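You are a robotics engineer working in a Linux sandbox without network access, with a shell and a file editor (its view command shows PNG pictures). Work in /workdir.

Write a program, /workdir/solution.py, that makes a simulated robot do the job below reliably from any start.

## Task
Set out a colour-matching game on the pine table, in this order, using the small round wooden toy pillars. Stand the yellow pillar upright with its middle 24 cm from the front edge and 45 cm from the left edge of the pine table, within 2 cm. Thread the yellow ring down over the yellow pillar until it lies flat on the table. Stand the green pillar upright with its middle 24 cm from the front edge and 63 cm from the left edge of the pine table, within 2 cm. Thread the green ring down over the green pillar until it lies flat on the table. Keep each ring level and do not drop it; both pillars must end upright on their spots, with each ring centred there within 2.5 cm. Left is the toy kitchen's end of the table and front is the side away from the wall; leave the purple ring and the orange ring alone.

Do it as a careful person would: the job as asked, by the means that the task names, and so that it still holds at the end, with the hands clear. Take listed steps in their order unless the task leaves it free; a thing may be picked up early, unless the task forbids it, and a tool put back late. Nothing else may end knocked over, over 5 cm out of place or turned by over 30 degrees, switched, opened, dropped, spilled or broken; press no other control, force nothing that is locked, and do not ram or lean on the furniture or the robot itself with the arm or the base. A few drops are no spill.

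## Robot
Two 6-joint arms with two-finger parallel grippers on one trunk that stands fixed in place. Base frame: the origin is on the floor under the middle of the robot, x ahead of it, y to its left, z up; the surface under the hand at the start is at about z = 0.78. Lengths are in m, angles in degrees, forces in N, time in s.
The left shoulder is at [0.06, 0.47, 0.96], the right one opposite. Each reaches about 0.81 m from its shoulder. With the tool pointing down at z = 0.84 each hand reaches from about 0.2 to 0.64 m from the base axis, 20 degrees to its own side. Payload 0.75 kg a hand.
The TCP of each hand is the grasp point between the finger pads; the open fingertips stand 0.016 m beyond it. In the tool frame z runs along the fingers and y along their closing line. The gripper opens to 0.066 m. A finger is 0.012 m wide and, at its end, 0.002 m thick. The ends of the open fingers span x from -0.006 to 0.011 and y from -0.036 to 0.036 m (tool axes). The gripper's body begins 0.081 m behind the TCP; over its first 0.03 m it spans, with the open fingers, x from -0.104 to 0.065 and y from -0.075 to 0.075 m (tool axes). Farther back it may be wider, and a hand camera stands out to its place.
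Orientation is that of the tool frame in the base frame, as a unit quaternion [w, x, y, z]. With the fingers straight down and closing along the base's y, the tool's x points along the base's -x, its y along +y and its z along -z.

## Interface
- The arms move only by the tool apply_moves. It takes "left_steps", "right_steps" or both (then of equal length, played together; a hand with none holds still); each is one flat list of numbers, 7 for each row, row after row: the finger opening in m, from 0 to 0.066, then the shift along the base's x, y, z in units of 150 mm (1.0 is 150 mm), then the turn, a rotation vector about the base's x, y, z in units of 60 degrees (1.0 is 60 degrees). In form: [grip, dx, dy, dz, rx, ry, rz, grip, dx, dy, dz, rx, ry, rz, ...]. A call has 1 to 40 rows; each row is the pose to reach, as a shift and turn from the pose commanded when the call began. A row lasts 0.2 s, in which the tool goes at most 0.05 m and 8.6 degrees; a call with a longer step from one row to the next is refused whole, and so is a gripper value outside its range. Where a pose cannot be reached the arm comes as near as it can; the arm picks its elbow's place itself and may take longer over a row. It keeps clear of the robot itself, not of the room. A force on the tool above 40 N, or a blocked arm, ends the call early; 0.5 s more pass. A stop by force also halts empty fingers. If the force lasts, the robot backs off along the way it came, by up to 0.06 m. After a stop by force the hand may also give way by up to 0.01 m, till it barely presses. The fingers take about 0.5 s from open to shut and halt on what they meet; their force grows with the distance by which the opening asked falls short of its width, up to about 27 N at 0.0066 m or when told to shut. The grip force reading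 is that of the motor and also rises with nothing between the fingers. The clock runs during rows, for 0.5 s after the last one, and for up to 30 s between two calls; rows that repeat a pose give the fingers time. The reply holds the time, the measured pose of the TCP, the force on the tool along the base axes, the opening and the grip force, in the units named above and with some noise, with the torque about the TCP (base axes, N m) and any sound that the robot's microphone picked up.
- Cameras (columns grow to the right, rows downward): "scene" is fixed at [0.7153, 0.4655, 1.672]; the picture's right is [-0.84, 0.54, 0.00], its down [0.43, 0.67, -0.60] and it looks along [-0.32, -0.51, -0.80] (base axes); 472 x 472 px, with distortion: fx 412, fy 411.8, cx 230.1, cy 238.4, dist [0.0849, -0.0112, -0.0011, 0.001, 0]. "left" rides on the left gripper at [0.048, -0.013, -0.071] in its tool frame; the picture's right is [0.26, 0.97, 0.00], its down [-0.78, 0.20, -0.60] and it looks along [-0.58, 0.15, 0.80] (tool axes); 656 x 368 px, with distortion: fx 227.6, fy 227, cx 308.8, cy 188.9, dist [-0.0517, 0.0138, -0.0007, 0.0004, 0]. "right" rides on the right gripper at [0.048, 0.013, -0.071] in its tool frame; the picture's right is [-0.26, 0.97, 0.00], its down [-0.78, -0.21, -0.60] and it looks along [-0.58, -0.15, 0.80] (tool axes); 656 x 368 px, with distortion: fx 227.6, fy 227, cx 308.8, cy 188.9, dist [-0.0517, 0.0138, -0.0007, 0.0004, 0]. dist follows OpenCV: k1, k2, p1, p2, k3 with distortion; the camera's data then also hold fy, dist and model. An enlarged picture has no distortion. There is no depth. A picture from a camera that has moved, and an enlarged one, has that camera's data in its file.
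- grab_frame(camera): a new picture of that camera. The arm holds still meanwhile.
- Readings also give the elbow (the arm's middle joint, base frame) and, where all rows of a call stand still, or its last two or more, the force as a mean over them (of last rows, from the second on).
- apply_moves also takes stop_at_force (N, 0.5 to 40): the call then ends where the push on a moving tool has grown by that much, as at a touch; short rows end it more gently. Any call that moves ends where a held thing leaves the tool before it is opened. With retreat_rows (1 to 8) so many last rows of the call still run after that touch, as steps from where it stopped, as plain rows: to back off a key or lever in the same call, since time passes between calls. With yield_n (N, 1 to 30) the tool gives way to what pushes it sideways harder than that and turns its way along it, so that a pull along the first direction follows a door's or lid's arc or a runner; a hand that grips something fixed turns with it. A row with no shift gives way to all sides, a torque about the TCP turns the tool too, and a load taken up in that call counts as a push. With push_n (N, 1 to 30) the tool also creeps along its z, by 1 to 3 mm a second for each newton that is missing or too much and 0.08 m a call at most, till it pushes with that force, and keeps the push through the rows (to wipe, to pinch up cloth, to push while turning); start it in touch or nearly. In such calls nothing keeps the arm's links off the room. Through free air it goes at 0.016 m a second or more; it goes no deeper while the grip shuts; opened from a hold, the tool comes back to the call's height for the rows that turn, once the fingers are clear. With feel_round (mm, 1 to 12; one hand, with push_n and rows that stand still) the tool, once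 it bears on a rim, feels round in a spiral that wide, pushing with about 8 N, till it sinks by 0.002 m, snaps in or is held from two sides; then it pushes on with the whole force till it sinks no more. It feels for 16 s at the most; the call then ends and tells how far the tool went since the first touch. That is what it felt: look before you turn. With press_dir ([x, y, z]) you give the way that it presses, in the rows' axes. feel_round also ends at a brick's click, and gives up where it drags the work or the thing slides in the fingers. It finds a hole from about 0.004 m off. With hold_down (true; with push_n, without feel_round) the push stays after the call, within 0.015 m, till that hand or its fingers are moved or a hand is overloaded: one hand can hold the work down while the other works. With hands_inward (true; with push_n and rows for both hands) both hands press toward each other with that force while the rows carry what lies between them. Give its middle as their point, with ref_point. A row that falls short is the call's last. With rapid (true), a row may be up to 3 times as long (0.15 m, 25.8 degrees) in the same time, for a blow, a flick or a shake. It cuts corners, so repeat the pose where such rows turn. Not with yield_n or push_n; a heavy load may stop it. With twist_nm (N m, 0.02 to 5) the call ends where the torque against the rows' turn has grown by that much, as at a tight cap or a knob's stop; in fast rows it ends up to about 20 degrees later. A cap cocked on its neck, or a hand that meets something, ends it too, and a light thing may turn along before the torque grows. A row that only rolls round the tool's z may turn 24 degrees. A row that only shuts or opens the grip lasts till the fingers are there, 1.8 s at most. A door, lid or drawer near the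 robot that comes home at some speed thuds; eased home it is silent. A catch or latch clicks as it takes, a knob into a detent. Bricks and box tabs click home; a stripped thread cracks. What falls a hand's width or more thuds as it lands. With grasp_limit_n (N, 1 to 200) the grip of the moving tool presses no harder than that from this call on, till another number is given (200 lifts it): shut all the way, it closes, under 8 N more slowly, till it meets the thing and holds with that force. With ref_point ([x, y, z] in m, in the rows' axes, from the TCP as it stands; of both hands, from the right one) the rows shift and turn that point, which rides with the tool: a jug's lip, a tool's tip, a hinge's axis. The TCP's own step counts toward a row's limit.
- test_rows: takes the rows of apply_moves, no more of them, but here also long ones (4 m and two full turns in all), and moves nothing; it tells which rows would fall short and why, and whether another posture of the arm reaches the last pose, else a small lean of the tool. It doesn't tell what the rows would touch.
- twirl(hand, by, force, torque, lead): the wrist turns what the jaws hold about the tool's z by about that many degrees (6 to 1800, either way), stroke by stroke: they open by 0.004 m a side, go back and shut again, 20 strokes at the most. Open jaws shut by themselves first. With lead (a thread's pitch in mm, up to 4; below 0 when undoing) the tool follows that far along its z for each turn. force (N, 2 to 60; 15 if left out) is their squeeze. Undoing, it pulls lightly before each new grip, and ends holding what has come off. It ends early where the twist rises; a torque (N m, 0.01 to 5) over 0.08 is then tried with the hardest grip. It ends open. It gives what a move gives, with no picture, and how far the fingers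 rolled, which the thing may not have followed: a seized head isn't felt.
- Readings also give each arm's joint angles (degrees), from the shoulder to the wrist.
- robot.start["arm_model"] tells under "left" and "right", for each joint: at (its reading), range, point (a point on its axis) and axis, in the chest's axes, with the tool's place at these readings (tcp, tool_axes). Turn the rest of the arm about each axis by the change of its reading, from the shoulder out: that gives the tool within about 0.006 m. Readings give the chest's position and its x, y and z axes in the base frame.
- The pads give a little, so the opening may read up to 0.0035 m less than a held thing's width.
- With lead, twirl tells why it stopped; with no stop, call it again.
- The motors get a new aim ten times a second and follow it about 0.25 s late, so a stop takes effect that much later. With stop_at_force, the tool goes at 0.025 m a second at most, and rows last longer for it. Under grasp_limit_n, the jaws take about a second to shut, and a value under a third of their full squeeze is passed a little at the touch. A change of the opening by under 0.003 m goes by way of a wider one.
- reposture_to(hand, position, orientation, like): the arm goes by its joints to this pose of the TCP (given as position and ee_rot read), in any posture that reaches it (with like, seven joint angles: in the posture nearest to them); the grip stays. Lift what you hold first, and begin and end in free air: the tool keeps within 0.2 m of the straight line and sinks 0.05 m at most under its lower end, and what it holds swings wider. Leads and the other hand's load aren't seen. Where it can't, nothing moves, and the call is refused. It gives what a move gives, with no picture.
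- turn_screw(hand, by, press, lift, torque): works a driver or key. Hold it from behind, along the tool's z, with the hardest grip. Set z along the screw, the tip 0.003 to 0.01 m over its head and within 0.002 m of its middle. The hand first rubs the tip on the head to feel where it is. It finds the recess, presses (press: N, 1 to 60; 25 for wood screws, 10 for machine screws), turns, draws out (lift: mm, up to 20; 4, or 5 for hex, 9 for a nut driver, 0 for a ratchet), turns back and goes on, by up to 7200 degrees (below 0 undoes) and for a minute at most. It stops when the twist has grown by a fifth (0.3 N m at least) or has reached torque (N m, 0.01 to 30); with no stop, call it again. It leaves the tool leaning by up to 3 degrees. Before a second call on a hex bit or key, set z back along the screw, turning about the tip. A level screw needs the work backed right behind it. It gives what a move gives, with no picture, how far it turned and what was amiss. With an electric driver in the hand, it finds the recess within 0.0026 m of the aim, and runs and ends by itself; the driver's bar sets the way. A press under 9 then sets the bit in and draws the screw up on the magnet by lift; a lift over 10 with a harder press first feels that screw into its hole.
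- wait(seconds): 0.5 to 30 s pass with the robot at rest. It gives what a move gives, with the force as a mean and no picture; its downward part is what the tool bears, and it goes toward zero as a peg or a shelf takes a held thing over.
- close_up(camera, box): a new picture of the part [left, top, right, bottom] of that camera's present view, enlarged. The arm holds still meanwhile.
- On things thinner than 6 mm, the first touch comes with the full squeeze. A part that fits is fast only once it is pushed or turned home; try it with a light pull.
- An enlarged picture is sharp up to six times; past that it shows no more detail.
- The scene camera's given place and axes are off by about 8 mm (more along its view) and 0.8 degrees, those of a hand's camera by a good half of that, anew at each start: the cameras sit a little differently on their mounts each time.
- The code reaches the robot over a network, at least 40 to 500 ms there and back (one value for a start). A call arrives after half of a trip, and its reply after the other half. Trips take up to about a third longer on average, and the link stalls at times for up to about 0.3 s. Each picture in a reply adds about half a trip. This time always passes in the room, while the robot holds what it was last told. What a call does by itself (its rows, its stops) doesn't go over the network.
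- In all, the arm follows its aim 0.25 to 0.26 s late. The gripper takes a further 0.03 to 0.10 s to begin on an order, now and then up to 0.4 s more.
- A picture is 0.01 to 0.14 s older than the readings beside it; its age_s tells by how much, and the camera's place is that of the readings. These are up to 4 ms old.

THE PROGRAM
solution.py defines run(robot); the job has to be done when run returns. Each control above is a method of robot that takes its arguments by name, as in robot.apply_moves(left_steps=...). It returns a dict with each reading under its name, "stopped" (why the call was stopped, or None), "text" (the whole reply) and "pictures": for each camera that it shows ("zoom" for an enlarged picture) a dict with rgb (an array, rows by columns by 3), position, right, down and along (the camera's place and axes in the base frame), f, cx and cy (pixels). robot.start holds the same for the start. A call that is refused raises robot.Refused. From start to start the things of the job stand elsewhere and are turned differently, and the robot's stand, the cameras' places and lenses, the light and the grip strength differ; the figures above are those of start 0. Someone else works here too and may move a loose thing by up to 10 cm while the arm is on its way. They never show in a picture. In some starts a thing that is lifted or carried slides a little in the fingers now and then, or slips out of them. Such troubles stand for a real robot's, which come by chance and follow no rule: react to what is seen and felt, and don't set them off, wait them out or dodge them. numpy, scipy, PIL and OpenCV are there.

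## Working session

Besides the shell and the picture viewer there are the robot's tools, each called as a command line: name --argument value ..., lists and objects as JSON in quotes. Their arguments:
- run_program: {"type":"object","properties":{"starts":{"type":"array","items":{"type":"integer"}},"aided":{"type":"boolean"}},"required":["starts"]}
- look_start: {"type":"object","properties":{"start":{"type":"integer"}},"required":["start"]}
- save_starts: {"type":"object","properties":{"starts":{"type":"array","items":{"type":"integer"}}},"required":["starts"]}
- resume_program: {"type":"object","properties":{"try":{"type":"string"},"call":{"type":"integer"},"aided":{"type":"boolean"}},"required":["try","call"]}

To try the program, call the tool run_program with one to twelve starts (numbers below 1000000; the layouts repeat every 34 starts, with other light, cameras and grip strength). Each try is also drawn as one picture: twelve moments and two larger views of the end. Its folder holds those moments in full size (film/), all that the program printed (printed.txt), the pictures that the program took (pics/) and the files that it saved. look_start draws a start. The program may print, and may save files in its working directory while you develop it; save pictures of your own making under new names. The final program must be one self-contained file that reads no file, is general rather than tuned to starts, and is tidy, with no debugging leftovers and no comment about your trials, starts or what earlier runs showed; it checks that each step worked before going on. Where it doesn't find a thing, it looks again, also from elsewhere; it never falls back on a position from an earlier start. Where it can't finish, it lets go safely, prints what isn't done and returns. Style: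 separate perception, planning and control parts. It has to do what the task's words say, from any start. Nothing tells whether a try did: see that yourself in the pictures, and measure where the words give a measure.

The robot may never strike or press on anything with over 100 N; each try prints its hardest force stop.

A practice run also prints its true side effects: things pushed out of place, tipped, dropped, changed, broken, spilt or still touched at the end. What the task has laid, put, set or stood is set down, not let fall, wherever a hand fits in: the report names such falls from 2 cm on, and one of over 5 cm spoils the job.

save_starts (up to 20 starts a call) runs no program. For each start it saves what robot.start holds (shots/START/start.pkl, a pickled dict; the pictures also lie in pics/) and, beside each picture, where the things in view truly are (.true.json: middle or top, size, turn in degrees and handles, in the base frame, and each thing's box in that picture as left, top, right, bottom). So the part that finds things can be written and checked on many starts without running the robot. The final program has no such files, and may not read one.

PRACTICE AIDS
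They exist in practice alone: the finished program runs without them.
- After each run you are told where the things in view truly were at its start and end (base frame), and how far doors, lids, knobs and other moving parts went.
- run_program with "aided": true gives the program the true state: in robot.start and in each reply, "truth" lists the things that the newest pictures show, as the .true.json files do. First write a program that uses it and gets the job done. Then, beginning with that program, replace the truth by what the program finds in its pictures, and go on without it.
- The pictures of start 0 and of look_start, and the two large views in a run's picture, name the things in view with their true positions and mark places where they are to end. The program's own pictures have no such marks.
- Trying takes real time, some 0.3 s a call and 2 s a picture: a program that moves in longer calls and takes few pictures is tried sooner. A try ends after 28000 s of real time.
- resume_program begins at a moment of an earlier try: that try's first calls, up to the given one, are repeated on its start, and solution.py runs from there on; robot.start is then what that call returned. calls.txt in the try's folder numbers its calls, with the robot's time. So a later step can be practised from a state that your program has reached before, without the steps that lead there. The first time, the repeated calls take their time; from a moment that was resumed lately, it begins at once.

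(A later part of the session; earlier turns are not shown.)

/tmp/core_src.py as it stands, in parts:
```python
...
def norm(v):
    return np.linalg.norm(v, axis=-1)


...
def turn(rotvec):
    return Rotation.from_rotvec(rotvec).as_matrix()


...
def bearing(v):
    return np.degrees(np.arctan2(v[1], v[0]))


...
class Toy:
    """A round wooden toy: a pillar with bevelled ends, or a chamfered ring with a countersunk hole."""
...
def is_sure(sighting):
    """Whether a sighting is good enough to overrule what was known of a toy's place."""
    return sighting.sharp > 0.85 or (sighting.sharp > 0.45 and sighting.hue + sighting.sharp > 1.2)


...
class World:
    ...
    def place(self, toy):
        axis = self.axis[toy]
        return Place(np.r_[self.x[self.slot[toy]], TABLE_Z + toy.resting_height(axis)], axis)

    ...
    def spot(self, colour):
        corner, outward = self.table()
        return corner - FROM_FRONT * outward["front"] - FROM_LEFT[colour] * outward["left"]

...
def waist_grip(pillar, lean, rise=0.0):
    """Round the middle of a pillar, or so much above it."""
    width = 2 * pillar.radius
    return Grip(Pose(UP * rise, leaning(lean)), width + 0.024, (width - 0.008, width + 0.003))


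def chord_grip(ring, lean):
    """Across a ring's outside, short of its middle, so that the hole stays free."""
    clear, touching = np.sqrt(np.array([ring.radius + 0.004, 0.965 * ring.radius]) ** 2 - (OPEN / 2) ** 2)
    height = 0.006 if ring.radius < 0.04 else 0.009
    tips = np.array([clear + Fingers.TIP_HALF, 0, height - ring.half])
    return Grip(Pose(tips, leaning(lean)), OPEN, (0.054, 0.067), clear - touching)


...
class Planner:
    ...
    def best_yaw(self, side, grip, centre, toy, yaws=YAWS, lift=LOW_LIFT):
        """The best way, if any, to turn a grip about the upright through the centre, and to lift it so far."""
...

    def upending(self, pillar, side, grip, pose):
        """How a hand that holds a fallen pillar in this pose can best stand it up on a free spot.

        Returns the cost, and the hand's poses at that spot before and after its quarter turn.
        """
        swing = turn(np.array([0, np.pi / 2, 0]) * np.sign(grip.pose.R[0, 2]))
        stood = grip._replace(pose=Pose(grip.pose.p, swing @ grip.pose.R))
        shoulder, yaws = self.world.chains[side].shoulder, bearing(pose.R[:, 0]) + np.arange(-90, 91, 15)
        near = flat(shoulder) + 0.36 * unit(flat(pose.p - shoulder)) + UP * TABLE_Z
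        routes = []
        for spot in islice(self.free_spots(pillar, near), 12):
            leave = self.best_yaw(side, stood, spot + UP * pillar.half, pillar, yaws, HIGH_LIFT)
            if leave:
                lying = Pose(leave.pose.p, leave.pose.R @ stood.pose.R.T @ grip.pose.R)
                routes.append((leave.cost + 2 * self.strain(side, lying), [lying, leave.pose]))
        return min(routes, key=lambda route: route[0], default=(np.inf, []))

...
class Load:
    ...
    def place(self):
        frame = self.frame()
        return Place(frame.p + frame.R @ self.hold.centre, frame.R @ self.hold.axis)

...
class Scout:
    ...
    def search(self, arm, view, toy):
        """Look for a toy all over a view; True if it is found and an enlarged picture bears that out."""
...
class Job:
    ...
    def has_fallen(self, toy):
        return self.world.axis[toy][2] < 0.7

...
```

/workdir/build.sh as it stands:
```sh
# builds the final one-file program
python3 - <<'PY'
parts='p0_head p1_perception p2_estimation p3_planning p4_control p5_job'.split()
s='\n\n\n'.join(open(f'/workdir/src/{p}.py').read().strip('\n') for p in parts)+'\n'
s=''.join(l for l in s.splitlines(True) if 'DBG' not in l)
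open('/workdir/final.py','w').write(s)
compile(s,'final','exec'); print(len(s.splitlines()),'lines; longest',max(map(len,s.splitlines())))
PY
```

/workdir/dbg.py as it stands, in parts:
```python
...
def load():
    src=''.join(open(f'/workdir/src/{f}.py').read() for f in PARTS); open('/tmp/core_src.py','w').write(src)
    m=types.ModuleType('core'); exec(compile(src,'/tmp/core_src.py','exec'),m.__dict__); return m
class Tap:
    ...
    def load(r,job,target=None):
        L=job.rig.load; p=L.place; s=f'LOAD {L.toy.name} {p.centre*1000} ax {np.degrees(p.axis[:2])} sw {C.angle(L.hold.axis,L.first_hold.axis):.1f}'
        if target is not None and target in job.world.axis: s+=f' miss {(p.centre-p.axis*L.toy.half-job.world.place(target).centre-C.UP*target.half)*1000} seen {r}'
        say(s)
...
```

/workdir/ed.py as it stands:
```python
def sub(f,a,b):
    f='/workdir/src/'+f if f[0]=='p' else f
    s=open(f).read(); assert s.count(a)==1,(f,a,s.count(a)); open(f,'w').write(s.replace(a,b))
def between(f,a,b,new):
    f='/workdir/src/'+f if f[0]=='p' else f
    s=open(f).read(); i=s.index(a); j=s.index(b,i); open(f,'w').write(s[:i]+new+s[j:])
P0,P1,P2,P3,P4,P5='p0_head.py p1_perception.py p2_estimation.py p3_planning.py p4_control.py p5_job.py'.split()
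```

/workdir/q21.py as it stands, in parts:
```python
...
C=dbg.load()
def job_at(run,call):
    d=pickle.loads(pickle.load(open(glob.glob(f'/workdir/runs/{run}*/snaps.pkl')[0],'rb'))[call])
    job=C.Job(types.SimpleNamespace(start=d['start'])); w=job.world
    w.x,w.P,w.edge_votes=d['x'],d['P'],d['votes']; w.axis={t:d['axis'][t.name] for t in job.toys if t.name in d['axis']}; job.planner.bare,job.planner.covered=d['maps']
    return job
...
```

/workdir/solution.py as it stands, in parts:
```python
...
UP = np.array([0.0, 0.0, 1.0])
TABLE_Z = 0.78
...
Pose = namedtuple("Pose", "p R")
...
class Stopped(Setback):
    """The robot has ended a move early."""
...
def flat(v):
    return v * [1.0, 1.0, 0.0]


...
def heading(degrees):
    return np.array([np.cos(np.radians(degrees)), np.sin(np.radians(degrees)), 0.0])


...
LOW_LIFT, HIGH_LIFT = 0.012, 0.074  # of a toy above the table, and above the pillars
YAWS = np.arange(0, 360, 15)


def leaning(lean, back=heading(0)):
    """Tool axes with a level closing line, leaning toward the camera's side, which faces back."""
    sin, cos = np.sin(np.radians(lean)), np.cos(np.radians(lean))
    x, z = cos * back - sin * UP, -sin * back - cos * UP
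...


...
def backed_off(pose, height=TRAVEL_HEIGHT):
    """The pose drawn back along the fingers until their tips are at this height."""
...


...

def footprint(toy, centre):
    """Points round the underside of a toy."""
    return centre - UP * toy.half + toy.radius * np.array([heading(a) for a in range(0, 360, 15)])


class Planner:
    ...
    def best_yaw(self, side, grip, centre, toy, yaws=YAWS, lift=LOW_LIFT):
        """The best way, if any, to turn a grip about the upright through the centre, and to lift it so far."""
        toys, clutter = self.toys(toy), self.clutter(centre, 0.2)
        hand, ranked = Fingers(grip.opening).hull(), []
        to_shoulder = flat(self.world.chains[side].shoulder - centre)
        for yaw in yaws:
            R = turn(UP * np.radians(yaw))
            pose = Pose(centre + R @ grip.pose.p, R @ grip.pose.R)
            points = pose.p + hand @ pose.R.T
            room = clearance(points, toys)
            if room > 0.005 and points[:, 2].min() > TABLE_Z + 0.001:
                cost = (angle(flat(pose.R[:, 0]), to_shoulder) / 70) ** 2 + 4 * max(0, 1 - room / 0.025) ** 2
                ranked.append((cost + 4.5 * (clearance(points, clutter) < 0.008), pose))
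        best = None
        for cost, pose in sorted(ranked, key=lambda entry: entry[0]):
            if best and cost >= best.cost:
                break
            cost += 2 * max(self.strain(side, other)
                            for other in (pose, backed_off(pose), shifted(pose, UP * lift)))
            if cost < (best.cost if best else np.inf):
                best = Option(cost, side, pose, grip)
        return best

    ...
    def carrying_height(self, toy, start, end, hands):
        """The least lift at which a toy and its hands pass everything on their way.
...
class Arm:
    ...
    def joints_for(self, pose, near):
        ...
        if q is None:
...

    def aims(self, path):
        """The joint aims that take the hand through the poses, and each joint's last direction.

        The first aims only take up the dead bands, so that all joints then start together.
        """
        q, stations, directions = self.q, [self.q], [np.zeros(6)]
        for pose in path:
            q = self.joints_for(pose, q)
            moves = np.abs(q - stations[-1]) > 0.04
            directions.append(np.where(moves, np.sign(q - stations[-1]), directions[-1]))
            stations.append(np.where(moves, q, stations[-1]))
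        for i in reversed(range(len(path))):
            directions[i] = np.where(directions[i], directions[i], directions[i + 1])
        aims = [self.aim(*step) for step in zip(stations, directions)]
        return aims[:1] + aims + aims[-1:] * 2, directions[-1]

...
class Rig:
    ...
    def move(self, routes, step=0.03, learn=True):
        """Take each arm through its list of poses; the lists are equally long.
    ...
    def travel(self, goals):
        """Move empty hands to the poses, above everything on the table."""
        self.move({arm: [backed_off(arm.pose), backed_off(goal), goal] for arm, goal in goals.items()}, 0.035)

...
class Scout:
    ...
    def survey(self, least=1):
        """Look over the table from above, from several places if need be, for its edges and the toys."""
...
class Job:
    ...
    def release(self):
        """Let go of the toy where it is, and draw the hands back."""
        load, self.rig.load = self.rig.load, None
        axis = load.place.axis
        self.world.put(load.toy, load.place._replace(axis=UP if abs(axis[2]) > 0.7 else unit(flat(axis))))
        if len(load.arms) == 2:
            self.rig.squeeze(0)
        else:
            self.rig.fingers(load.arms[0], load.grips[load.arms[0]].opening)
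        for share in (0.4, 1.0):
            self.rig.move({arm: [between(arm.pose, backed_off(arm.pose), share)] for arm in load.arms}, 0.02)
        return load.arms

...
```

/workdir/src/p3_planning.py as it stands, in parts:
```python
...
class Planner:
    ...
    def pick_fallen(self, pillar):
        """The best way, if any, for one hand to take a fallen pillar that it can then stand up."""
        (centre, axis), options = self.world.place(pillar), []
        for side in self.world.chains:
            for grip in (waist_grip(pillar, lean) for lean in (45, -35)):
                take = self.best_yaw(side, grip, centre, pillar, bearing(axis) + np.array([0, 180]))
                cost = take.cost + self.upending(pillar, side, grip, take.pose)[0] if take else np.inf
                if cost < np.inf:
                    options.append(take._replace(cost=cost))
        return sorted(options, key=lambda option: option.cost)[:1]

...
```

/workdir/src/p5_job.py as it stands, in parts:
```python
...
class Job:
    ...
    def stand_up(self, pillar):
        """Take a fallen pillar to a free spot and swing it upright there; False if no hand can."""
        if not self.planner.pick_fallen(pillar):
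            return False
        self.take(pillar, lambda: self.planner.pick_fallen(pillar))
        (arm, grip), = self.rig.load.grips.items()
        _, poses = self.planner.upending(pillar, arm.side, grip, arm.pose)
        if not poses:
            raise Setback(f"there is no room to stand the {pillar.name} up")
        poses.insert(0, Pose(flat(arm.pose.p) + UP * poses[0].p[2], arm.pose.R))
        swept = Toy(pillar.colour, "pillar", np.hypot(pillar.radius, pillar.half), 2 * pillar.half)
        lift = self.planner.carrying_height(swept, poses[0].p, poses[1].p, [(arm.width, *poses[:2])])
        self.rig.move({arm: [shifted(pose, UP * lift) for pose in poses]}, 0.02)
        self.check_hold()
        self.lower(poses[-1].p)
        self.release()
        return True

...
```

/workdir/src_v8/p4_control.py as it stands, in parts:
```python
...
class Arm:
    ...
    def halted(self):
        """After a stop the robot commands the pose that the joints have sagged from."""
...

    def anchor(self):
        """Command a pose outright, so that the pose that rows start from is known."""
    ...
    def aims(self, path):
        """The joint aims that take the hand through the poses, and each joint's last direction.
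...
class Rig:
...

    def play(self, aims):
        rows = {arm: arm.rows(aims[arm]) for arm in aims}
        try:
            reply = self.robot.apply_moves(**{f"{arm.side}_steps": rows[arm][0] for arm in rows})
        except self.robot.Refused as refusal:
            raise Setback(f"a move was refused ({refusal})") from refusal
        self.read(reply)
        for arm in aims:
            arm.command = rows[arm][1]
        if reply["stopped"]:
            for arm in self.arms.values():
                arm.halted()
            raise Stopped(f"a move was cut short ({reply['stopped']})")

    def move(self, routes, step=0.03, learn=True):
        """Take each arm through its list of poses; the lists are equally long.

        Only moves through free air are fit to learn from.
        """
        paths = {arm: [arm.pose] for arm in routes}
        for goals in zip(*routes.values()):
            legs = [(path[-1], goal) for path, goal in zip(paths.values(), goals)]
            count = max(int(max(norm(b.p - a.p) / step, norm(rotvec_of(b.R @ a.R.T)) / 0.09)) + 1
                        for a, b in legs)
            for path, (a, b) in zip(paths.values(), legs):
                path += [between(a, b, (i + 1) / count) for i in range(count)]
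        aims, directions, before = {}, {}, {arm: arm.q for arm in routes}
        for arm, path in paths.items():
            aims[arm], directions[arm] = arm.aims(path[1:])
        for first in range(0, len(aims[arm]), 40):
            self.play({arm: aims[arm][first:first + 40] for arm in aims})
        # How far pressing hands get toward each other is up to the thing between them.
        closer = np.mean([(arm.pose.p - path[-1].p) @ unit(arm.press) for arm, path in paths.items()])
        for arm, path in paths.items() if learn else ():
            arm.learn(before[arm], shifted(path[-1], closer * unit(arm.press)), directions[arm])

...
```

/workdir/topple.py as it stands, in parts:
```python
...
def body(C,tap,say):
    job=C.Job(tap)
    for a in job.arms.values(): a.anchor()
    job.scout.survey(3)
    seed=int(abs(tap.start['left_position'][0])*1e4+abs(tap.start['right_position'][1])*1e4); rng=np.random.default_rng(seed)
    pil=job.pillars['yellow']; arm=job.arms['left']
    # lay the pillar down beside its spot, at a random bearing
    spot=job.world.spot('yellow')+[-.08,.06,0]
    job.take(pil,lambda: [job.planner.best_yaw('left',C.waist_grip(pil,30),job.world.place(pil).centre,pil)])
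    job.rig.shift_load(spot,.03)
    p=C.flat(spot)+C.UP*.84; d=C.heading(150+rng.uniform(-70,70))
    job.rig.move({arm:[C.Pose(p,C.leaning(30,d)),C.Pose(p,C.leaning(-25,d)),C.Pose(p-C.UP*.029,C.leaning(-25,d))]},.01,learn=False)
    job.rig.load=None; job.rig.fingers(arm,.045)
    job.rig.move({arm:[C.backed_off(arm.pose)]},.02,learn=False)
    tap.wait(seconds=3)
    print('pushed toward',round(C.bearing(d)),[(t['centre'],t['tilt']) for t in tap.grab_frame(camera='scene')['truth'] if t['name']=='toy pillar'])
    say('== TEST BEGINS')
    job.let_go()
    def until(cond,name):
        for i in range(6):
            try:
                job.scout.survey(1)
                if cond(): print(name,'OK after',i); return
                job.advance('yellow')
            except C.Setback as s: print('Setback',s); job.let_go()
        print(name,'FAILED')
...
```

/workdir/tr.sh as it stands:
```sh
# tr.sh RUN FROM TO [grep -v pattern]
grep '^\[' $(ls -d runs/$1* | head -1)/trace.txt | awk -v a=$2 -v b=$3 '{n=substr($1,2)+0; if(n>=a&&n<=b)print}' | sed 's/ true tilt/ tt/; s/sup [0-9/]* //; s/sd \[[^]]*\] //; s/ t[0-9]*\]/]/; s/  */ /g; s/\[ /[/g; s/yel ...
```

```bash
cd /workdir; python3 - <<'PY'
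import pickle,numpy as np,sys
log,_=pickle.load(open('runs/047_start13/log.pkl','rb'))
print(log[72][2]['text']); print({k:v for k,v in log[72][2].items() if k not in('text','truth','pictures')}.keys())
print(log[206][2]['text'][:500])
PY
grep -il "short" runs/04[34]*/printed.txt | head; python3 - <<'PY'
import pickle,glob,re,collections
c=collections.Counter()
for f in sorted(glob.glob('/workdir/runs/04[0-3]*/log.pkl')):
    log,_=pickle.load(open(f,'rb'))
    for i,(n,k,r) in enumerate(log):
        t=r.get('text','')
        if n in('apply_moves','reposture_to'):
            for l in t.split('\n'):
                if not re.match(r'(left|right|time|chest)',l): c[re.sub(r'[\d.]+','#',l)[:140]]+=1
for k,v in c.most_common(20): print(v,k)
PY
```

```text
time_s: 131.2
left_position: [0.2925, 0.3981, 1.0171]
left_ee_rot: [-0.005, -0.046, 0.999, -0.013]
left_contact_force: [3.0, -0.9, -0.1]
left_torque: [0.05, 0.01, 0.01]
left_width: 0.0657
left_grasp_force: 0.1
left_joint angles: [15.9, -21.3, 0.0, 119.8, 1.6, 81.5, 20.9]
left_elbow: [0.0091, 0.4849, 1.261]
right_position: [0.2414, -0.0986, 0.8361]
right_ee_rot: [0.144, 0.854, -0.365, 0.341]
right_contact_force: [-1.7, -9.1, 3.8]
right_torque: [0.07, 0.06, 0.03]
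right_width: 0.0285
right_grasp_force: 20.0
right_joint angles: [79.7, 38.8, 0.0, 86.9, -34.2, 84.3, -41.2]
right_elbow: [0.1019, -0.239, 1.1559]
right hand out of reach, approached as far as the arm can: row 5 (row 5: the arm would meet the robot's body; short by 0.005 m and 0.0 degrees)
right joints allow a turn about the tool's z of: [0.0, -130.0]
chest position: [-0.0001, -0.0001, 0.9601]
chest axes: [[1.0, 0.0, 0.0], [0.0, 1.0, 0.0], [0.0, 0.0, 1.0]]
dict_keys(['stopped', 'time_s', 'left_position', 'left_ee_rot', 'left_contact_force', 'left_torque', 'left_width', 'left_grasp_force', 'left_joint angles', 'left_elbow', 'right_position', 'right_ee_rot', 'right_contact_force', 'right_torque', 'right_width', 'right_grasp_force', 'right_joint angles', 'right_elbow', 'right hand out of reach, approached as far as the arm can', "right joints allow a turn about the tool's z of", 'chest position', 'chest axes'])
time_s: 350.8
left_position: [0.2919, 0.3987, 1.016]
left_ee_rot: [-0.005, -0.05, 0.999, -0.013]
left_contact_force: [2.7, -0.9, 0.1]
left_mean force: [3.46, -0.74, 0.44]
left_torque: [0.05, 0.14, -0.03]
left_width: 0.0657
left_grasp_force: 0.1
left_joint angles: [15.7, -21.4, 0.0, 120.1, 1.7, 81.4, 21.1]
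left_elbow: [0.0082, 0.485, 1.2608]
right_position: [0.2359, -0.0872, 0.8576]
right_ee_rot: [0.42, -0.072, 0.905, -0.01]
right_contact_force: [-0.5, 1.5, 5.8]
right_mean force: [-0.57, 1.32, 5.
```

```bash
cd /workdir; python3 - <<'PY'
import pickle,glob,re,collections
c=collections.Counter(); N=0
for f in sorted(glob.glob('/workdir/runs/04[0-7]*/log.pkl'))+sorted(glob.glob('/workdir/runs/03[5-9]*/log.pkl')):
    log,_=pickle.load(open(f,'rb')); N+=1; hits=[]
    for i,(n,k,r) in enumerate(log):
        for key,v in r.items():
            if 'out of reach' in key: hits.append((i,key[:1],re.sub(r'^.*?\(row \d+: ','',str(v))[:80]))
    if hits: print(f.split('/')[-2],len(hits),hits[:3])
print(N)
PY
```

```text
047_start13 6 [(70, 'r', "the arm would meet the robot's body; short by 0.004 m and 0.0 degrees)"), (72, 'r', "the arm would meet the robot's body; short by 0.005 m and 0.0 degrees)"), (99, 'r', "the arm would meet the robot's body; short by 0.005 m and 0.0 degrees)")]
54
```

```bash
cd /workdir; cat ed.py; python3 - <<'PY'
from ed import *
sub(P3,'''def footprint(toy, centre):''','''def is_free(points):
    """Whether all of the points are above the table and clear of the robot's own stand."""
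    x, _, z = points.T
    return (z > np.where(x < STAND_FRONT, STAND_TOP, TABLE_Z + 0.001)).all()


def footprint(toy, centre):''')
sub(P3,'''YAWS = np.arange(0, 360, 15)
''','''STAND_FRONT, STAND_TOP = 0.19, 0.836  # the robot keeps its hands out of what lies behind and below these
YAWS = np.arange(0, 360, 15)
''')
sub(P3,'''if room > 0.005 and points[:, 2].min() > TABLE_Z + 0.001:''','''if room > 0.005 and is_free(points):''')
sub(P4,'''    def play(self, aims):
        rows''','''    def play(self, aims):
        """Send the arms through their joint aims; False if the robot fell short of them."""
        rows''')
sub(P4,'''        except self.robot.Refused as refusal:
            raise''','''        except self.robot.Refused as refusal:
            for arm in aims:
                arm.anchor()
            raise''')
sub(P4,'''        if reply["stopped"]:
            for arm in self.arms.values():
                arm.halted()
            raise Stopped(f"a move was cut short ({reply['stopped']})")
''','''        fell_short = "out of reach" in reply["text"]
        for arm in self.arms.values() if reply["stopped"] or fell_short else ():
            arm.halted()
        if reply["stopped"]:
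            raise Stopped(f"a move was cut short ({reply['stopped']})")
        return not fell_short
''')
sub(P4,'''            self.play({arm: aims[arm][first:first + 40] for arm in aims})
''','''            learn &= self.play({arm: aims[arm][first:first + 40] for arm in aims})
''')
PY
grep -n "learn=" src/p5_job.py src/p4_control.py; cp topple.py solution.py
```

```text
def sub(f,a,b):
    f='/workdir/src/'+f if f[0]=='p' else f
    s=open(f).read(); assert s.count(a)==1,(f,a,s.count(a)); open(f,'w').write(s.replace(a,b))
def between(f,a,b,new):
    f='/workdir/src/'+f if f[0]=='p' else f
    s=open(f).read(); i=s.index(a); j=s.index(b,i); open(f,'w').write(s[:i]+new+s[j:])
P0,P1,P2,P3,P4,P5='p0_head.py p1_perception.py p2_estimation.py p3_planning.py p4_control.py p5_job.py'.split()
src/p5_job.py:208:                          0.004, learn=False)
src/p5_job.py:255:            self.rig.shift_load(spot, lift, 0.004, upright, learn=lift > 0.006 and not blocked)
src/p5_job.py:405:            self.rig.shift_load(load.place.centre, HIGH_LIFT, 0.004, upright=False, learn=False)
src/p5_job.py:435:        self.rig.shift_load(spot, 0.01, 0.006, learn=False)
src/p5_job.py:519:            self.rig.move({arm: [backed_off(arm.pose)] for arm in self.arms.values()}, 0.02, learn=False)
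src/p4_control.py:257:    def move(self, routes, step=0.03, learn=True):
src/p4_control.py:305:    def move_load(self, routes, step, learn=True):
src/p4_control.py:309:    def shift_load(self, spot, lift, step=0.01, upright=True, learn=True):
src/p4_control.py:321:                        for arm, goal in goals.items()}, 0.003, learn=False)
src/p4_control.py:341:        self.move({arm: [arm.pose] for arm in (left, right)}, learn=False)
```

```bash
cd /workdir; python3 - <<'PY'
from ed import *
sub(P4,'''    def aims(self, path):''','''    def way_out(self):
        """A pose above the toys: back along the fingers if the arm reaches that, or else straight up."""
        pose = backed_off(self.pose)
        with suppress(Setback):
            self.joints_for(pose, self.q)
            return pose
        return Pose(flat(self.pose.p) + UP * pose.p[2], pose.R)

    def aims(self, path):''')
sub(P4,'''self.move({arm: [backed_off(arm.pose), backed_off(goal), goal]''','''self.move({arm: [arm.way_out(), backed_off(goal), goal]''')
sub(P5,'''between(arm.pose, backed_off(arm.pose), share)''','''between(arm.pose, arm.way_out(), share)''')
sub(P5,'''self.rig.move({arm: [backed_off(arm.pose)] for arm in self.arms.values()}, 0.02, learn=False)''','''self.rig.move({arm: [arm.way_out()] for arm in self.arms.values()}, 0.02, learn=False)''')
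sub('/workdir/topple.py','C.backed_off(arm.pose)','arm.way_out()')
sub('/workdir/topple.py','''                job.scout.survey(1)''','''                for a in job.arms.values(): a.anchor()
                job.scout.survey(1)''')
PY
sh build.sh; cp topple.py solution.py
```

```text
1883 lines; longest 119
```

run_program --starts '[5,13,21,26]' --aided true

```text
start 5: the program ran to its end; ended at 307 s after 198 calls; force stops 0; side effects: toy pillar tipped; picture: runs/050_start5/film.png
truly, at the start (base frame, m): toy pillar middle [0.4, 0.019, 0.81], turned 68.0 degrees; pine table top [0.47, -0.295, 0.78], turned -90.0 degrees; stacking ring middle [0.277, 0.223, 0.793], turned -11.0 degrees; toy pillar middle [0.406, -0.046, 0.81], turned 145.0 degrees; stacking ring middle [0.48, -0.237, 0.793], turned 103.0 degrees; letter block X middle [0.486, -0.4, 0.799], turned -90.0 degrees; letter block V middle [0.556, -0.383, 0.799], turned -90.0 degrees; letter block W middle [0.386, -0.48, 0.799], turned -90.0 degrees; letter block Y middle [0.506, -0.48, 0.799], turned -90.0 degrees; board book middle [0.646, -0.35, 0.788], turned -90.0 degrees
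truly, at the end (base frame, m): toy pillar middle [0.476, 0.071, 0.81], turned -156.0 degrees; pine table top [0.47, -0.295, 0.78], turned -90.0 degrees; stacking ring middle [0.476, 0.072, 0.793], turned -32.0 degrees; toy pillar middle [0.406, -0.046, 0.81], turned 145.0 degrees; stacking ring middle [0.48, -0.237, 0.793], turned 103.0 degrees; letter block X middle [0.486, -0.4, 0.799], turned -90.0 degrees; letter block V middle [0.556, -0.383, 0.799], turned -90.0 degrees
pushed toward 107 [([0.396, 0.124, 0.795], 90), ([0.406, -0.046, 0.81], 0)]
stand OK after 2
thread OK after 1
slide OK after 1
dips hhh+ calls 199 time 307.2 cpu 63

start 13: the program ran to its end; ended at 28 s after 22 calls; force stops 0; side effects: none; picture: runs/050_start13/film.png
truly, at the start (base frame, m): toy pillar middle [0.295, 0.106, 0.81], turned 116.0 degrees; pine table top [0.42, -0.245, 0.78], turned -90.0 degrees; stacking ring middle [0.424, 0.214, 0.793], turned -99.0 degrees; toy pillar middle [0.314, -0.003, 0.81], turned 157.0 degrees; stacking ring middle [0.294, -0.189, 0.793], turned 152.0 degrees; letter block X middle [0.397, -0.35, 0.799], turned -90.0 degrees; letter block V middle [0.467, -0.333, 0.799], turned -90.0 degrees; board book middle [0.557, -0.3, 0.788], turned -90.0 degrees; letter block W middle [0.297, -0.43, 0.799], turned -90.0 degrees; letter block Y middle [0.417, -0.43, 0.799], turned -90.0 degrees; letter block I middle [0.729, -0.105, 0.803], turned -92.0 degrees; letter block E middle [0.729, -0.047, 0.803], turned -95.0 degrees; letter block M middle [0.729, -0.159, 0.803], turned -90.0 degrees; letter block A middle [0.729, 0.014, 0.803], turned -87.0 degrees; letter block R middle [0.729, -0.218, 0.803], turned -96.0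 degrees
truly, at the end (base frame, m): toy pillar middle [0.295, 0.106, 0.81], turned 116.0 degrees; pine table top [0.42, -0.245, 0.78], turned -90.0 degrees; stacking ring middle [0.424, 0.214, 0.793], turned -99.0 degrees; toy pillar middle [0.314, -0.003, 0.81], turned 157.0 degrees; stacking ring middle [0.294, -0.189, 0.793], turned 152.0 degrees; letter block W middle [0.297, -0.43, 0.799], turned -90.0 degrees; letter block X middle [0.397, -0.35, 0.799], turned -90.0 degrees; letter block Y middle [0.417, -0.43, 0.799], turned -90.0 degrees; letter block V middle [0.467, -0.333, 0.799], turned -90.0 degrees; board book middle [0.337, -0.56, 0.788], turned -84.0 degrees; board book middle [0.557, -0.3, 0.788], turned -90.0 degrees; wax crayon middle [0.55, -0.52, 0.786], turned -87.0 degrees; wax crayon middle [0.54, -0.55, 0.786], turned -92.0 degrees; wax crayon middle [0.53, -0.58, 0.786], turned -83.0 degrees; wax crayon middle [0.52, -0.61, 0.786], turned -87.0 degrees; wax crayon middle [0.51, -0.64, 0.786], turned -87.0 degrees
ine 1401, in inspect
    raise Setback(f"the {toy.name} is not where it was")
core.Setback: the yellow pillar is not where it was

dips calls 23 time 27.4 cpu 8

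start 21: the program ran to its end; ended at 270 s after 167 calls; force stops 0; side effects: toy pillar tipped; picture: runs/050_start21/film.png
truly, at the start (base frame, m): toy pillar middle [0.325, 0.081, 0.81], turned 167.0 degrees; pine table top [0.42, -0.295, 0.78], turned -90.0 degrees; stacking ring middle [0.244, 0.179, 0.793], turned -9.0 degrees; toy pillar middle [0.329, -0.011, 0.81], turned -50.0 degrees; stacking ring middle [0.288, -0.259, 0.793], turned -12.0 degrees; letter block X middle [0.438, -0.4, 0.799], turned -90.0 degrees
truly, at the end (base frame, m): toy pillar middle [0.351, 0.118, 0.795], turned -143.0 degrees; pine table top [0.42, -0.295, 0.78], turned -90.0 degrees; stacking ring middle [0.244, 0.179, 0.793], turned -9.0 degrees; toy pillar middle [0.329, -0.011, 0.81], turned -50.0 degrees; stacking ring middle [0.288, -0.259, 0.793], turned -12.0 degrees; letter block X middle [0.438, -0.4, 0.799], turned -90.0 degrees; letter block V middle [0.508, -0.383, 0.799], turned -90.0 degrees; letter block W middle [0.338, -0.48, 0.799], turned -90.0 degrees
pushed toward 129 [([0.351, 0.118, 0.795], 90), ([0.329, -0.011, 0.81], 0)]
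Setback no hand can get at the yellow pillar
Setback no hand can get at the yellow pillar
Setback no hand can get at the yellow pillar
Setback no hand can get at the yellow pillar
Setback no hand can get at the yellow pillar
Setback no hand can get at the yellow pillar
stand FAILED
Setback no hand can get at the yellow pillar
Setback no hand can get at the yellow pillar
Setback no hand can get at the yellow pillar
Setback no hand can get at the yellow pillar
Setback no hand can get at the yellow pillar
Setback no hand can get at the yellow pillar
thread FAILED
Setback no hand can get at the yellow pillar
Setback no hand can get at the yellow pillar
Setback no hand can get at the yellow pillar
Setback no hand can get at the yellow pillar
Setback no hand can get at the yellow pillar
Setback no hand can get at the yellow pillar
slide FAILED
dips calls 168 time 270.0 cpu 44

start 26: the program ran to its end; ended at 412 s after 257 calls; force stops 0; side effects: toy pillar tipped; picture: runs/050_start26/film.png
truly, at the start (base frame, m): toy pillar middle [0.263, 0.106, 0.81], turned -138.0 degrees; pine table top [0.47, -0.245, 0.78], turned -90.0 degrees; stacking ring middle [0.427, 0.205, 0.793], turned 120.0 degrees; toy pillar middle [0.267, 0.028, 0.81], turned 71.0 degrees; stacking ring middle [0.343, -0.087, 0.793], turned 141.0 degrees; letter block V middle [0.44, -0.333, 0.799], turned -90.0 degrees; letter block X middle [0.37, -0.35, 0.799], turned -90.0 degrees; board book middle [0.53, -0.3, 0.788], turned -90.0 degrees; letter block Y middle [0.39, -0.43, 0.799], turned -90.0 degrees; letter block W middle [0.27, -0.43, 0.799], turned -90.0 degrees
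truly, at the end (base frame, m): toy pillar middle [0.385, 0.163, 0.795], turned 23.0 degrees; pine table top [0.47, -0.245, 0.78], turned -90.0 degrees; stacking ring middle [0.379, 0.015, 0.793], turned 1.0 degrees; toy pillar middle [0.267, 0.028, 0.81], turned 71.0 degrees; stacking ring middle [0.343, -0.087, 0.793], turned 141.0 degrees; letter block X middle [0.37, -0.35, 0.799], turned -90.0 degrees; letter block V middle [0.44, -0.333, 0.799], turned -90.0 degrees; letter block W middle [0.27, -0.43, 0.799], turned -90.0 degrees; letter block Y middle [0.39, -0.43, 0.799], turned -90.0 degrees; board book middle [0.53, -0.3, 0.788], turned -90.0 degrees
pushed toward 116 [([0.385, 0.163, 0.795], 90), ([0.267, 0.028, 0.81], 0)]
Setback the yellow ring is not where it was
Setback no hand can get at the yellow pillar
Setback no hand can get at the yellow pillar
Setback no hand can get at the yellow pillar
stand FAILED
Setback no hand can get at the yellow pillar
Setback no hand can get at the yellow pillar
Setback no hand can get at the yellow pillar
Setback no hand can get at the yellow pillar
Setback no hand can get at the yellow pillar
Setback no hand can get at the yellow pillar
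thread FAILED
Setback no hand can get at the yellow pillar
Setback no hand can get at the yellow pillar
Setback no hand can get at the yellow pillar
Setback no hand can get at the yellow pillar
Setback no hand can get at the yellow pillar
Setback no hand can get at the yellow pillar
slide FAILED
dips calls 258 time 411.8 cpu 60
```

```bash
cd /workdir; sh tr.sh 050_start13 15 23; echo; sh tr.sh 050_start21 40 60 | head -50; grep -n -B12 "SETBACK the yellow ring" runs/050_start26/trace.txt | cut -c1-180; cat q21.py
```

```text
[15] move l [375.7 294.9 1092.8] e [0. -0.8 -1.9] r 0.2 w 66.1 F [-11 7 -7] | r [371.8 -146.9 1098. ] e [-0.1 1.3 -1.3] r 0.3 w 66.1 F [13 17 9]
[17] see yring [432.3 223.4 796.5] ax [0.7 0.1] hue 1.00 sh 0.57 d [1.3 1.9 3.5] err [8. 9. 4.] tt 0
[17] see yring [429. 214.1 799. ] ax [0.4 0. ] hue 1.00 sh 0.67 d [-2.4 -6.6 6. ] err [5. 0. 6.] tt 0
[17] == take ypillar
[18] move l [307.9 143.6 870. ] e [0.7 0.5 -1.7] r 0.1 w 54.0 F [-9 8 3] | r [300. -399.6 1000. ] e [-0.4 0.6 -0.3] r 0.1 w 66.1 F [11 5 4]
[19] see ypillar [295.9 104.2 813.6] ax [-0.1 1.7] hue 0.31 sh 0.67 d [-3. -6. 3.6] err [1. -2. 4.] tt 0
[19] see gpillar [316.8 3.8 809.4] ax [-0.3 -2.4] hue 0.75 sh 0.84 d [0.5 4.8 -0.6] err [3. 7. -1.] tt 0
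[19] put gpillar
[19] REJECTED
[20] move l [303.8 134.4 855. ] e [-0.3 -0.4 -0.3] r 0.2 w 54.0 F [-7 8 3]
[21] see ypillar [298.1 112.5 811.8] ax [-0.5 -1.9] hue 0.25 sh 0.79 d [1. 3.3 1.8] err [3. 7. 2.] tt 0
[21] put ypillar
[21] REJECTED
[22] search left ypillar
[22] SETBACK the ypillar is not where it was

[40] move l [369. 297.2 1091. ] e [-1.6 3.1 2.7] r 0.1 w 65.6 F [12 -8 10] | r [379.3 -149.3 1091.5] e [0.3 1.9 -4.1] r 0.3 w 66.0 F [-13 -16 -12]
[42] search left yring
[42] search right yring
[42] search left gring
[42] search right gring
[42] search left ypillar
[42] search right ypillar
[42] search left gpillar
[42] search right gpillar
[42] edge left [594.3 521. 410.7 517.9] {'front': 2, 'left': 4} spot [388.6 96.3] 
[43] move l [274.5 425.1 1076. ] e [2. -0.8 -0.6] r 0.1 w 65.6 F [12 -3 7] | r [284.4 -157.3 1073.3] e [0.2 -0.8 1.5] r 0.4 w 66.0 F [13 14 7]
[45] see yring [250.3 179.3 791.6] ax [0.4 1.7] hue 0.75 sh 0.64 d [-2.1 -2.5 -1.4] err [6. 0. -1.] tt 0
[45] see yring [250.2 178.6 797. ] ax [0.3 -0.1] hue 1.00 sh 0.73 d [-2.1 -3. 4. ] err [6. -0. 4.] tt 0
[45] see gring [297.6 -257.8 790.5] ax [0.3 0.8] hue 1.00 sh 0.57 d [0.1 0. -2.5] err [10. 1. -3.] tt 0
[45] see gpillar [339.2 -7.5 804.4] ax [-0.4 0.9] hue 1.00 sh 0.70 d [1.2 2.1 -5.6] err [10. 4. -6.] tt 0
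[45] search left ypillar
[45] search right ypillar
[45] seek ypillar [360.8 127.1 787.3] ax [-32.1 47.3] hue 1.00 sh 0.56 err [10. 9. -8.] tt 90
[45] seek ypillar [360.3 125.3 789.5] ax [-36.2 44.4] hue 0.94 sh 0.57 err [9. 7. -5.] tt 90
[45] seek ypillar [472.5 -496.5 784.7] ax [-48.4 30. ] hue 0.81 sh 0.44 err [144. -486. -25.] tt 0
[46] see ypillar [359.5 121. 796.5] ax [-32.7 47. ] hue 1.00 sh 0.60 d [-1.3 -6.1 9.2] err [8. 3. 2.] tt 90
[46] put ypillar
[46] see ypillar [359.2 126.5 787.7] ax [-33.5 46.4] hue 1.00 sh 0.57 d [-0.7 4.3 -7.2] err [8. 8. -7.] tt 90
[46] put ypillar
[46] REJECTED
[46] edge front [194.4 471.9 194.5 60.3] {'front': 3, 'left': 4} spot [387.9 96.1] 
[46] edge left [340.2 521.4 217.8 523.8] {'front': 3, 'left': 5} spot [387.9 96.2] 
[46] edge front [192.8 231.7 195.8 -403.1] {'front': 4, 'left': 5} spot [387.6 96.2] 
[46] == move_aside ypillar
[46] == stand_up ypillar
[46] SETBACK no hand can move the ypillar
[46] == make_way ypillar
[46] == move_aside ypillar
[46] == stand_up ypillar
[46] SETBACK no hand can get at the ypillar
[46] == let_go
[48] move l [275. 425.1 1074.9] e [0. -0. 0.1] r 0.1 w 65.6 F [0 0 -1] | r [283.5 -158.6 1075.5] e [0. -0.2 0.1] r 0.0 w 66.0 F [4 3 2]
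[50] == survey
[51] move l [274.5 425.1 1076. ] e [-0.4 0.2 -0.3] r 0.2 w 65.6 F [1 -1 -10] | r [284.4 -157.3 1073.3] e [0.7 -0.2 0.9] r 0.3 w 66.0 F [-13 -13 -11]
[53] see yring [251.8 179.7 790.8] ax [0.6 1.8] hue 0.69 sh 0.65 d [-0.2 -1.9 -2.2] err [8. 1. -2.] tt 0
[53] see yring [252.1 179. 796.2] ax [0. -0.1] hue 1.00 sh 0.69 d [0. -2.7 3.2] err [8. -0. 3.] tt 0
[53] see gring [296.9 -258.2 791.3] ax [0.6 0.8] hue 1.00 sh 0.55 d [0.2 -0.6 -1.7] err [9. 1. -2.] tt 0
[53] see ypillar [361.3 128.9 785. ] ax [-32.7 47. ] hue 1.00 sh 0.54 d [1.6 6.7 -9.9] err [10. 11. -10.] tt 90
[53] see gpillar [339.2 -7.5 804.9] ax [-0.7 0.8] hue 1.00 sh 0.68 d [1.3 2. -5.1] err [10. 4. -5.] tt 0
[53] edge front [193.6 470.9 195.4 58.1] {'front': 5, 'left': 5} spot [387.4 96.3] 
[53] edge left [332. 522.4 216.8 523.9] {'front': 5, 'left': 6} spot [387.3 96.4] 
[53] edge front [194.7 236.1 196. -397.5] {'front': 6, 'left': 6} spot [387.4 96.4] 
[53] == move_aside ypillar
[53] == stand_up ypillar
[53] SETBACK no hand can move the ypillar
200-[101 t179] == make_way yellow pillar
201-[101 t179] == move_aside yellow pillar
202-[101 t179] == stand_up yellow pillar
203-[101 t179] == move_aside yellow ring
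204-[101 t179] == take yellow ring
205-[102 t187] move l [320.1  91.8 870. ] e [-2.7  0.8 -0.2] r 0.4 w 34.9 F [-8 14  1] | r [ 300.  -399.6 1000. ] e [ 1.7 -0.2  0.1] r 0.1 w 65.9 F [11  4  4]
206-[103 t187]    see yellow ring [342.   83.1 792.3] ax [0.7 0.1] hue 0.86 sh 0.80 sup 194/200/229 sd [0.3 0.5 1. ] d [-3.4 -1.9 -0.7] err [ 1. -5. -1.] true tilt 0
207-[103 t187]    see green ring [346.8 -90.3 792.5] ax [-0. -0.] hue 0.81 sh 0.75 sup 165/170/208 sd [0.5 1.9 1.3] d [-0.9 -0.8 -0.5] err [ 4. -3. -1.] true tilt 0
208-[103 t187]    see yellow pillar [388.3 160.2 796.1] ax [-23.2  52.4] hue 1.00 sh 0.55 sup 64/64/114 sd [2.  0.4 3.4] d [ 0.3 -0.5  1.2] err [ 3. -3.  1.] true tilt 90
209-[104 t190] move l [319.6  87.8 821. ] e [-1.  -0.8 -1.2] r 0.2 w 34.9 F [ 3 -3  6]
210-[105 t190]    MISS yellow ring
211-[106 t190]    search left yellow ring
212:[106 t190] SETBACK the yellow ring is not where it was
import dbg,pickle,glob,sys,numpy as np,time,types
C=dbg.load()
def job_at(run,call):
    d=pickle.loads(pickle.load(open(glob.glob(f'/workdir/runs/{run}*/snaps.pkl')[0],'rb'))[call])
    job=C.Job(types.SimpleNamespace(start=d['start'])); w=job.world
    w.x,w.P,w.edge_votes=d['x'],d['P'],d['votes']; w.axis={t:d['axis'][t.name] for t in job.toys if t.name in d['axis']}; job.planner.bare,job.planner.covered=d['maps']
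    return job
if __name__=='__main__':
  for call in map(int,sys.argv[2:]):
    job=job_at(sys.argv[1],call); w=job.world; ring,pil=job.rings['green'],job.pillars['green']
    job.planner.two_handed(ring,pil,w.place(ring).centre); print(call,{t.name:(w.place(t).centre[:2]*1000).round().tolist() for t in w.axis},'cost now',C.DBG['cost'])
    beside=w.place(pil).centre-C.heading(0)*(ring.radius+pil.radius+.025); out=[]
    for spot in C.islice(job.planner.free_spots(ring,C.flat(beside)+C.UP*.78),8):
        t=time.process_time(); o=job.planner.two_handed(ring,pil,spot+C.UP*ring.half); out.append(f"{spot[:2]*1000} {C.DBG['cost']:.1f}")
    print('   ',*out,f'{time.process_time()-t:.1f}s')
```

```bash
cd /workdir; cat > q30.py <<'PY'
from q21 import *
import glob,pickle
for run in ('050_start21','050_start26','047_start13','050_start5'):
    calls=sorted(pickle.load(open(glob.glob(f'/workdir/runs/{run}*/snaps.pkl')[0],'rb')))
    for call in calls[::-1]:
        job=job_at(run,call); pil=job.pillars['yellow']
        if pil in job.world.axis and job.has_fallen(pil): break
    w=job.world; P=job.planner; centre,axis=w.place(pil); print(run,call,centre*1000,C.bearing(axis))
    for side in w.chains:
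        for lean in (45,35,-35,-25,-15):
            grip=C.waist_grip(pil,lean)
            for yaw in (0,180):
                take=P.best_yaw(side,grip,centre,pil,[C.bearing(axis)+yaw])
                if take:
                    c,poses=P.upending(pil,side,grip,take.pose); print('  ',side,lean,yaw,round(take.cost,1),round(c,1))
PY
python3 q30.py
python3 - <<'PY'
import glob,re,numpy as np
rows=[]
for f in glob.glob('/workdir/runs/04*/trace.txt')+glob.glob('/workdir/runs/03[5-9]*/trace.txt')+glob.glob('/workdir/runs/05*/trace.txt'):
    for l in open(f):
        m=re.search(r'see (\w+ \w+) .*hue ([\d.]+) sh ([\d.]+).*err \[(.*?)\]',l)
        if m: rows.append((m[1],float(m[2]),float(m[3]),np.linalg.norm(np.array(m[4].split(),float)[:2]),l,f))
for lo,hi in ((.5,.6),(.6,.7),(.7,.75),(.75,.85),(.85,1.1)):
    r=[x for x in rows if lo<=x[2]<hi and x[1]+x[2]<1.2]; print(lo,hi,len(r),sum(x[3]>20 for x in r))
PY
```

```text
050_start21 165 [358.4 122.1 794.9] 125.0278023588544
   left -25 0 12.9 2.1
   left -15 0 0.8 inf
050_start26 255 [388.6 160.3 794.9] 114.26005631545335
   left -25 0 6.6 2.6
   left -25 180 6.4 2.6
   left -15 0 0.4 inf
047_start13 189 [272.8  28.4 794.9] 142.35480497843562
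   left -25 180 5.5 1.8
   left -15 0 4.5 inf
   left -15 180 5.8 inf
   right 45 180 3.4 inf
   right 35 180 3.4 inf
   right -35 0 2.8 inf
   right -25 0 2.8 inf
   right -25 180 15.7 3.4
   right -15 0 2.9 inf
   right -15 180 7.1 inf
050_start5 56 [401.  117.5 794.9] 106.90171510507713
   left 35 0 1.5 1.2
   left -35 180 6.2 1.5
   left -25 180 5.5 2.0
   left -15 0 4.2 inf
   left -15 180 5.7 inf
   right 45 180 10.5 1.2
0.5 0.6 37 0
0.6 0.7 60 0
0.7 0.75 74 0
0.75 0.85 130 0
0.85 1.1 31 0
```

```bash
cd /workdir; python3 - <<'PY'
from ed import *
sub(P1,'sighting.sharp > 0.85 or','sighting.sharp > 0.75 or')
sub(P3,'''def chord_grip(ring, lean):''','''def upending_grips(pillar, lean):
    """Round a fallen pillar near one end, and the same hold once that end has been swung up."""
    lying, stood = waist_grip(pillar, lean), waist_grip(pillar, lean - np.copysign(90, lean), UPENDING_RISE)
    return lying._replace(pose=Pose(lying.pose.R @ stood.pose.R.T @ stood.pose.p, lying.pose.R)), stood


def chord_grip(ring, lean):''')
sub(P3,'''STAND_FRONT, STAND_TOP''' + ''' = 0.19''','''UPENDING_RISE = 0.012  # how far from its middle a fallen pillar is held
STAND_FRONT, STAND_TOP = 0.19''')
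between(P3,'''    def upending(self''','''        shoulder, yaws =''','''    def upending(self, pillar, side, grip, pose):
        """How a hand that holds a fallen pillar in this pose can best stand it up on a free spot.

        Returns the cost, and the hand's poses at that spot before and after its quarter turn.
        """
        swing = turn(np.array([0, np.pi / 2, 0]) * np.sign(grip.pose.R[0, 2]))
        stood = grip._replace(pose=Pose(swing @ grip.pose.p, swing @ grip.pose.R))
''')
PY
python3 - <<'PY'
import dbg,numpy as np
C=dbg.load(); pil=C.Toy('yellow','pillar',.015,.06)
for lean in (45,-25):
    g,s=C.upending_grips(pil,lean); swing=C.turn(np.array([0,np.pi/2,0])*np.sign(g.pose.R[0,2]))
    print(g.pose.p*1000, swing@g.pose.p*1000, np.abs(swing@g.pose.R-s.pose.R).max())
PY
```

```text
[12.  0.  0.] [ 0.  0. 12.] 0.0
[-12.   0.   0.] [-0.  0. 12.] 2.220446049250313e-16
```

```bash
cd /workdir; python3 - <<'PY'
from ed import *
between(P3,'def upending_grips','def chord_grip','''def fallen_grip(pillar, lean):
    """Round a fallen pillar, toward the end that is uppermost once the hand has swung to lean the other way."""
    return waist_grip(pillar, lean)._replace(pose=Pose(heading(0) * np.copysign(0.012, lean), leaning(lean)))


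''')
sub(P3,'''UPENDING_RISE = 0.012  # how far from its middle a fallen pillar is held
''','')
sub(P3,'(waist_grip(pillar, lean) for lean in (45, -35))','(fallen_grip(pillar, lean) for lean in (45, 35, -35, -25, -20))')
sub(P5,'np.hypot(pillar.radius, pillar.half), 2 * pillar.half)','1.5 * pillar.half, 2 * pillar.half)')
sub(P5,'''        lift = self.planner.carrying_height(swept, poses[0].p, poses[1].p, [(arm.width, *poses[:2])])''','''        start, end = (flat(pose.p) + UP * (TABLE_Z + pillar.half) for pose in poses[:2])
        lift = self.planner.carrying_height(swept, start, end, [(arm.width, *poses[:2])])''')
sub('/workdir/q30.py','C.waist_grip','C.fallen_grip'); sub('/workdir/q30.py','-25,-15','-25,-20')
PY
python3 q30.py; cp topple.py solution.py
```

```text
050_start21 165 [358.4 122.1 794.9] 125.0278023588544
   left -20 0 7.3 2.3
050_start26 255 [388.6 160.3 794.9] 114.26005631545335
   left -25 0 11.6 2.1
   left -25 180 6.5 2.1
   left -20 0 3.6 2.4
   left -20 180 5.9 2.3
047_start13 189 [272.8  28.4 794.9] 142.35480497843562
   left -25 180 5.6 1.7
   left -20 180 5.2 1.9
   right 45 180 2.1 2.4
   right 35 180 1.9 2.2
   right -35 0 3.0 2.7
   right -25 0 3.0 2.9
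   right -20 0 3.0 3.2
   right -20 180 13.0 3.3
050_start5 56 [401.  117.5 794.9] 106.90171510507713
   left 35 0 1.6 0.8
   left -35 180 6.1 1.2
   left -25 180 5.5 1.9
   left -20 180 5.1 2.1
   right 45 180 9.6 1.0
```

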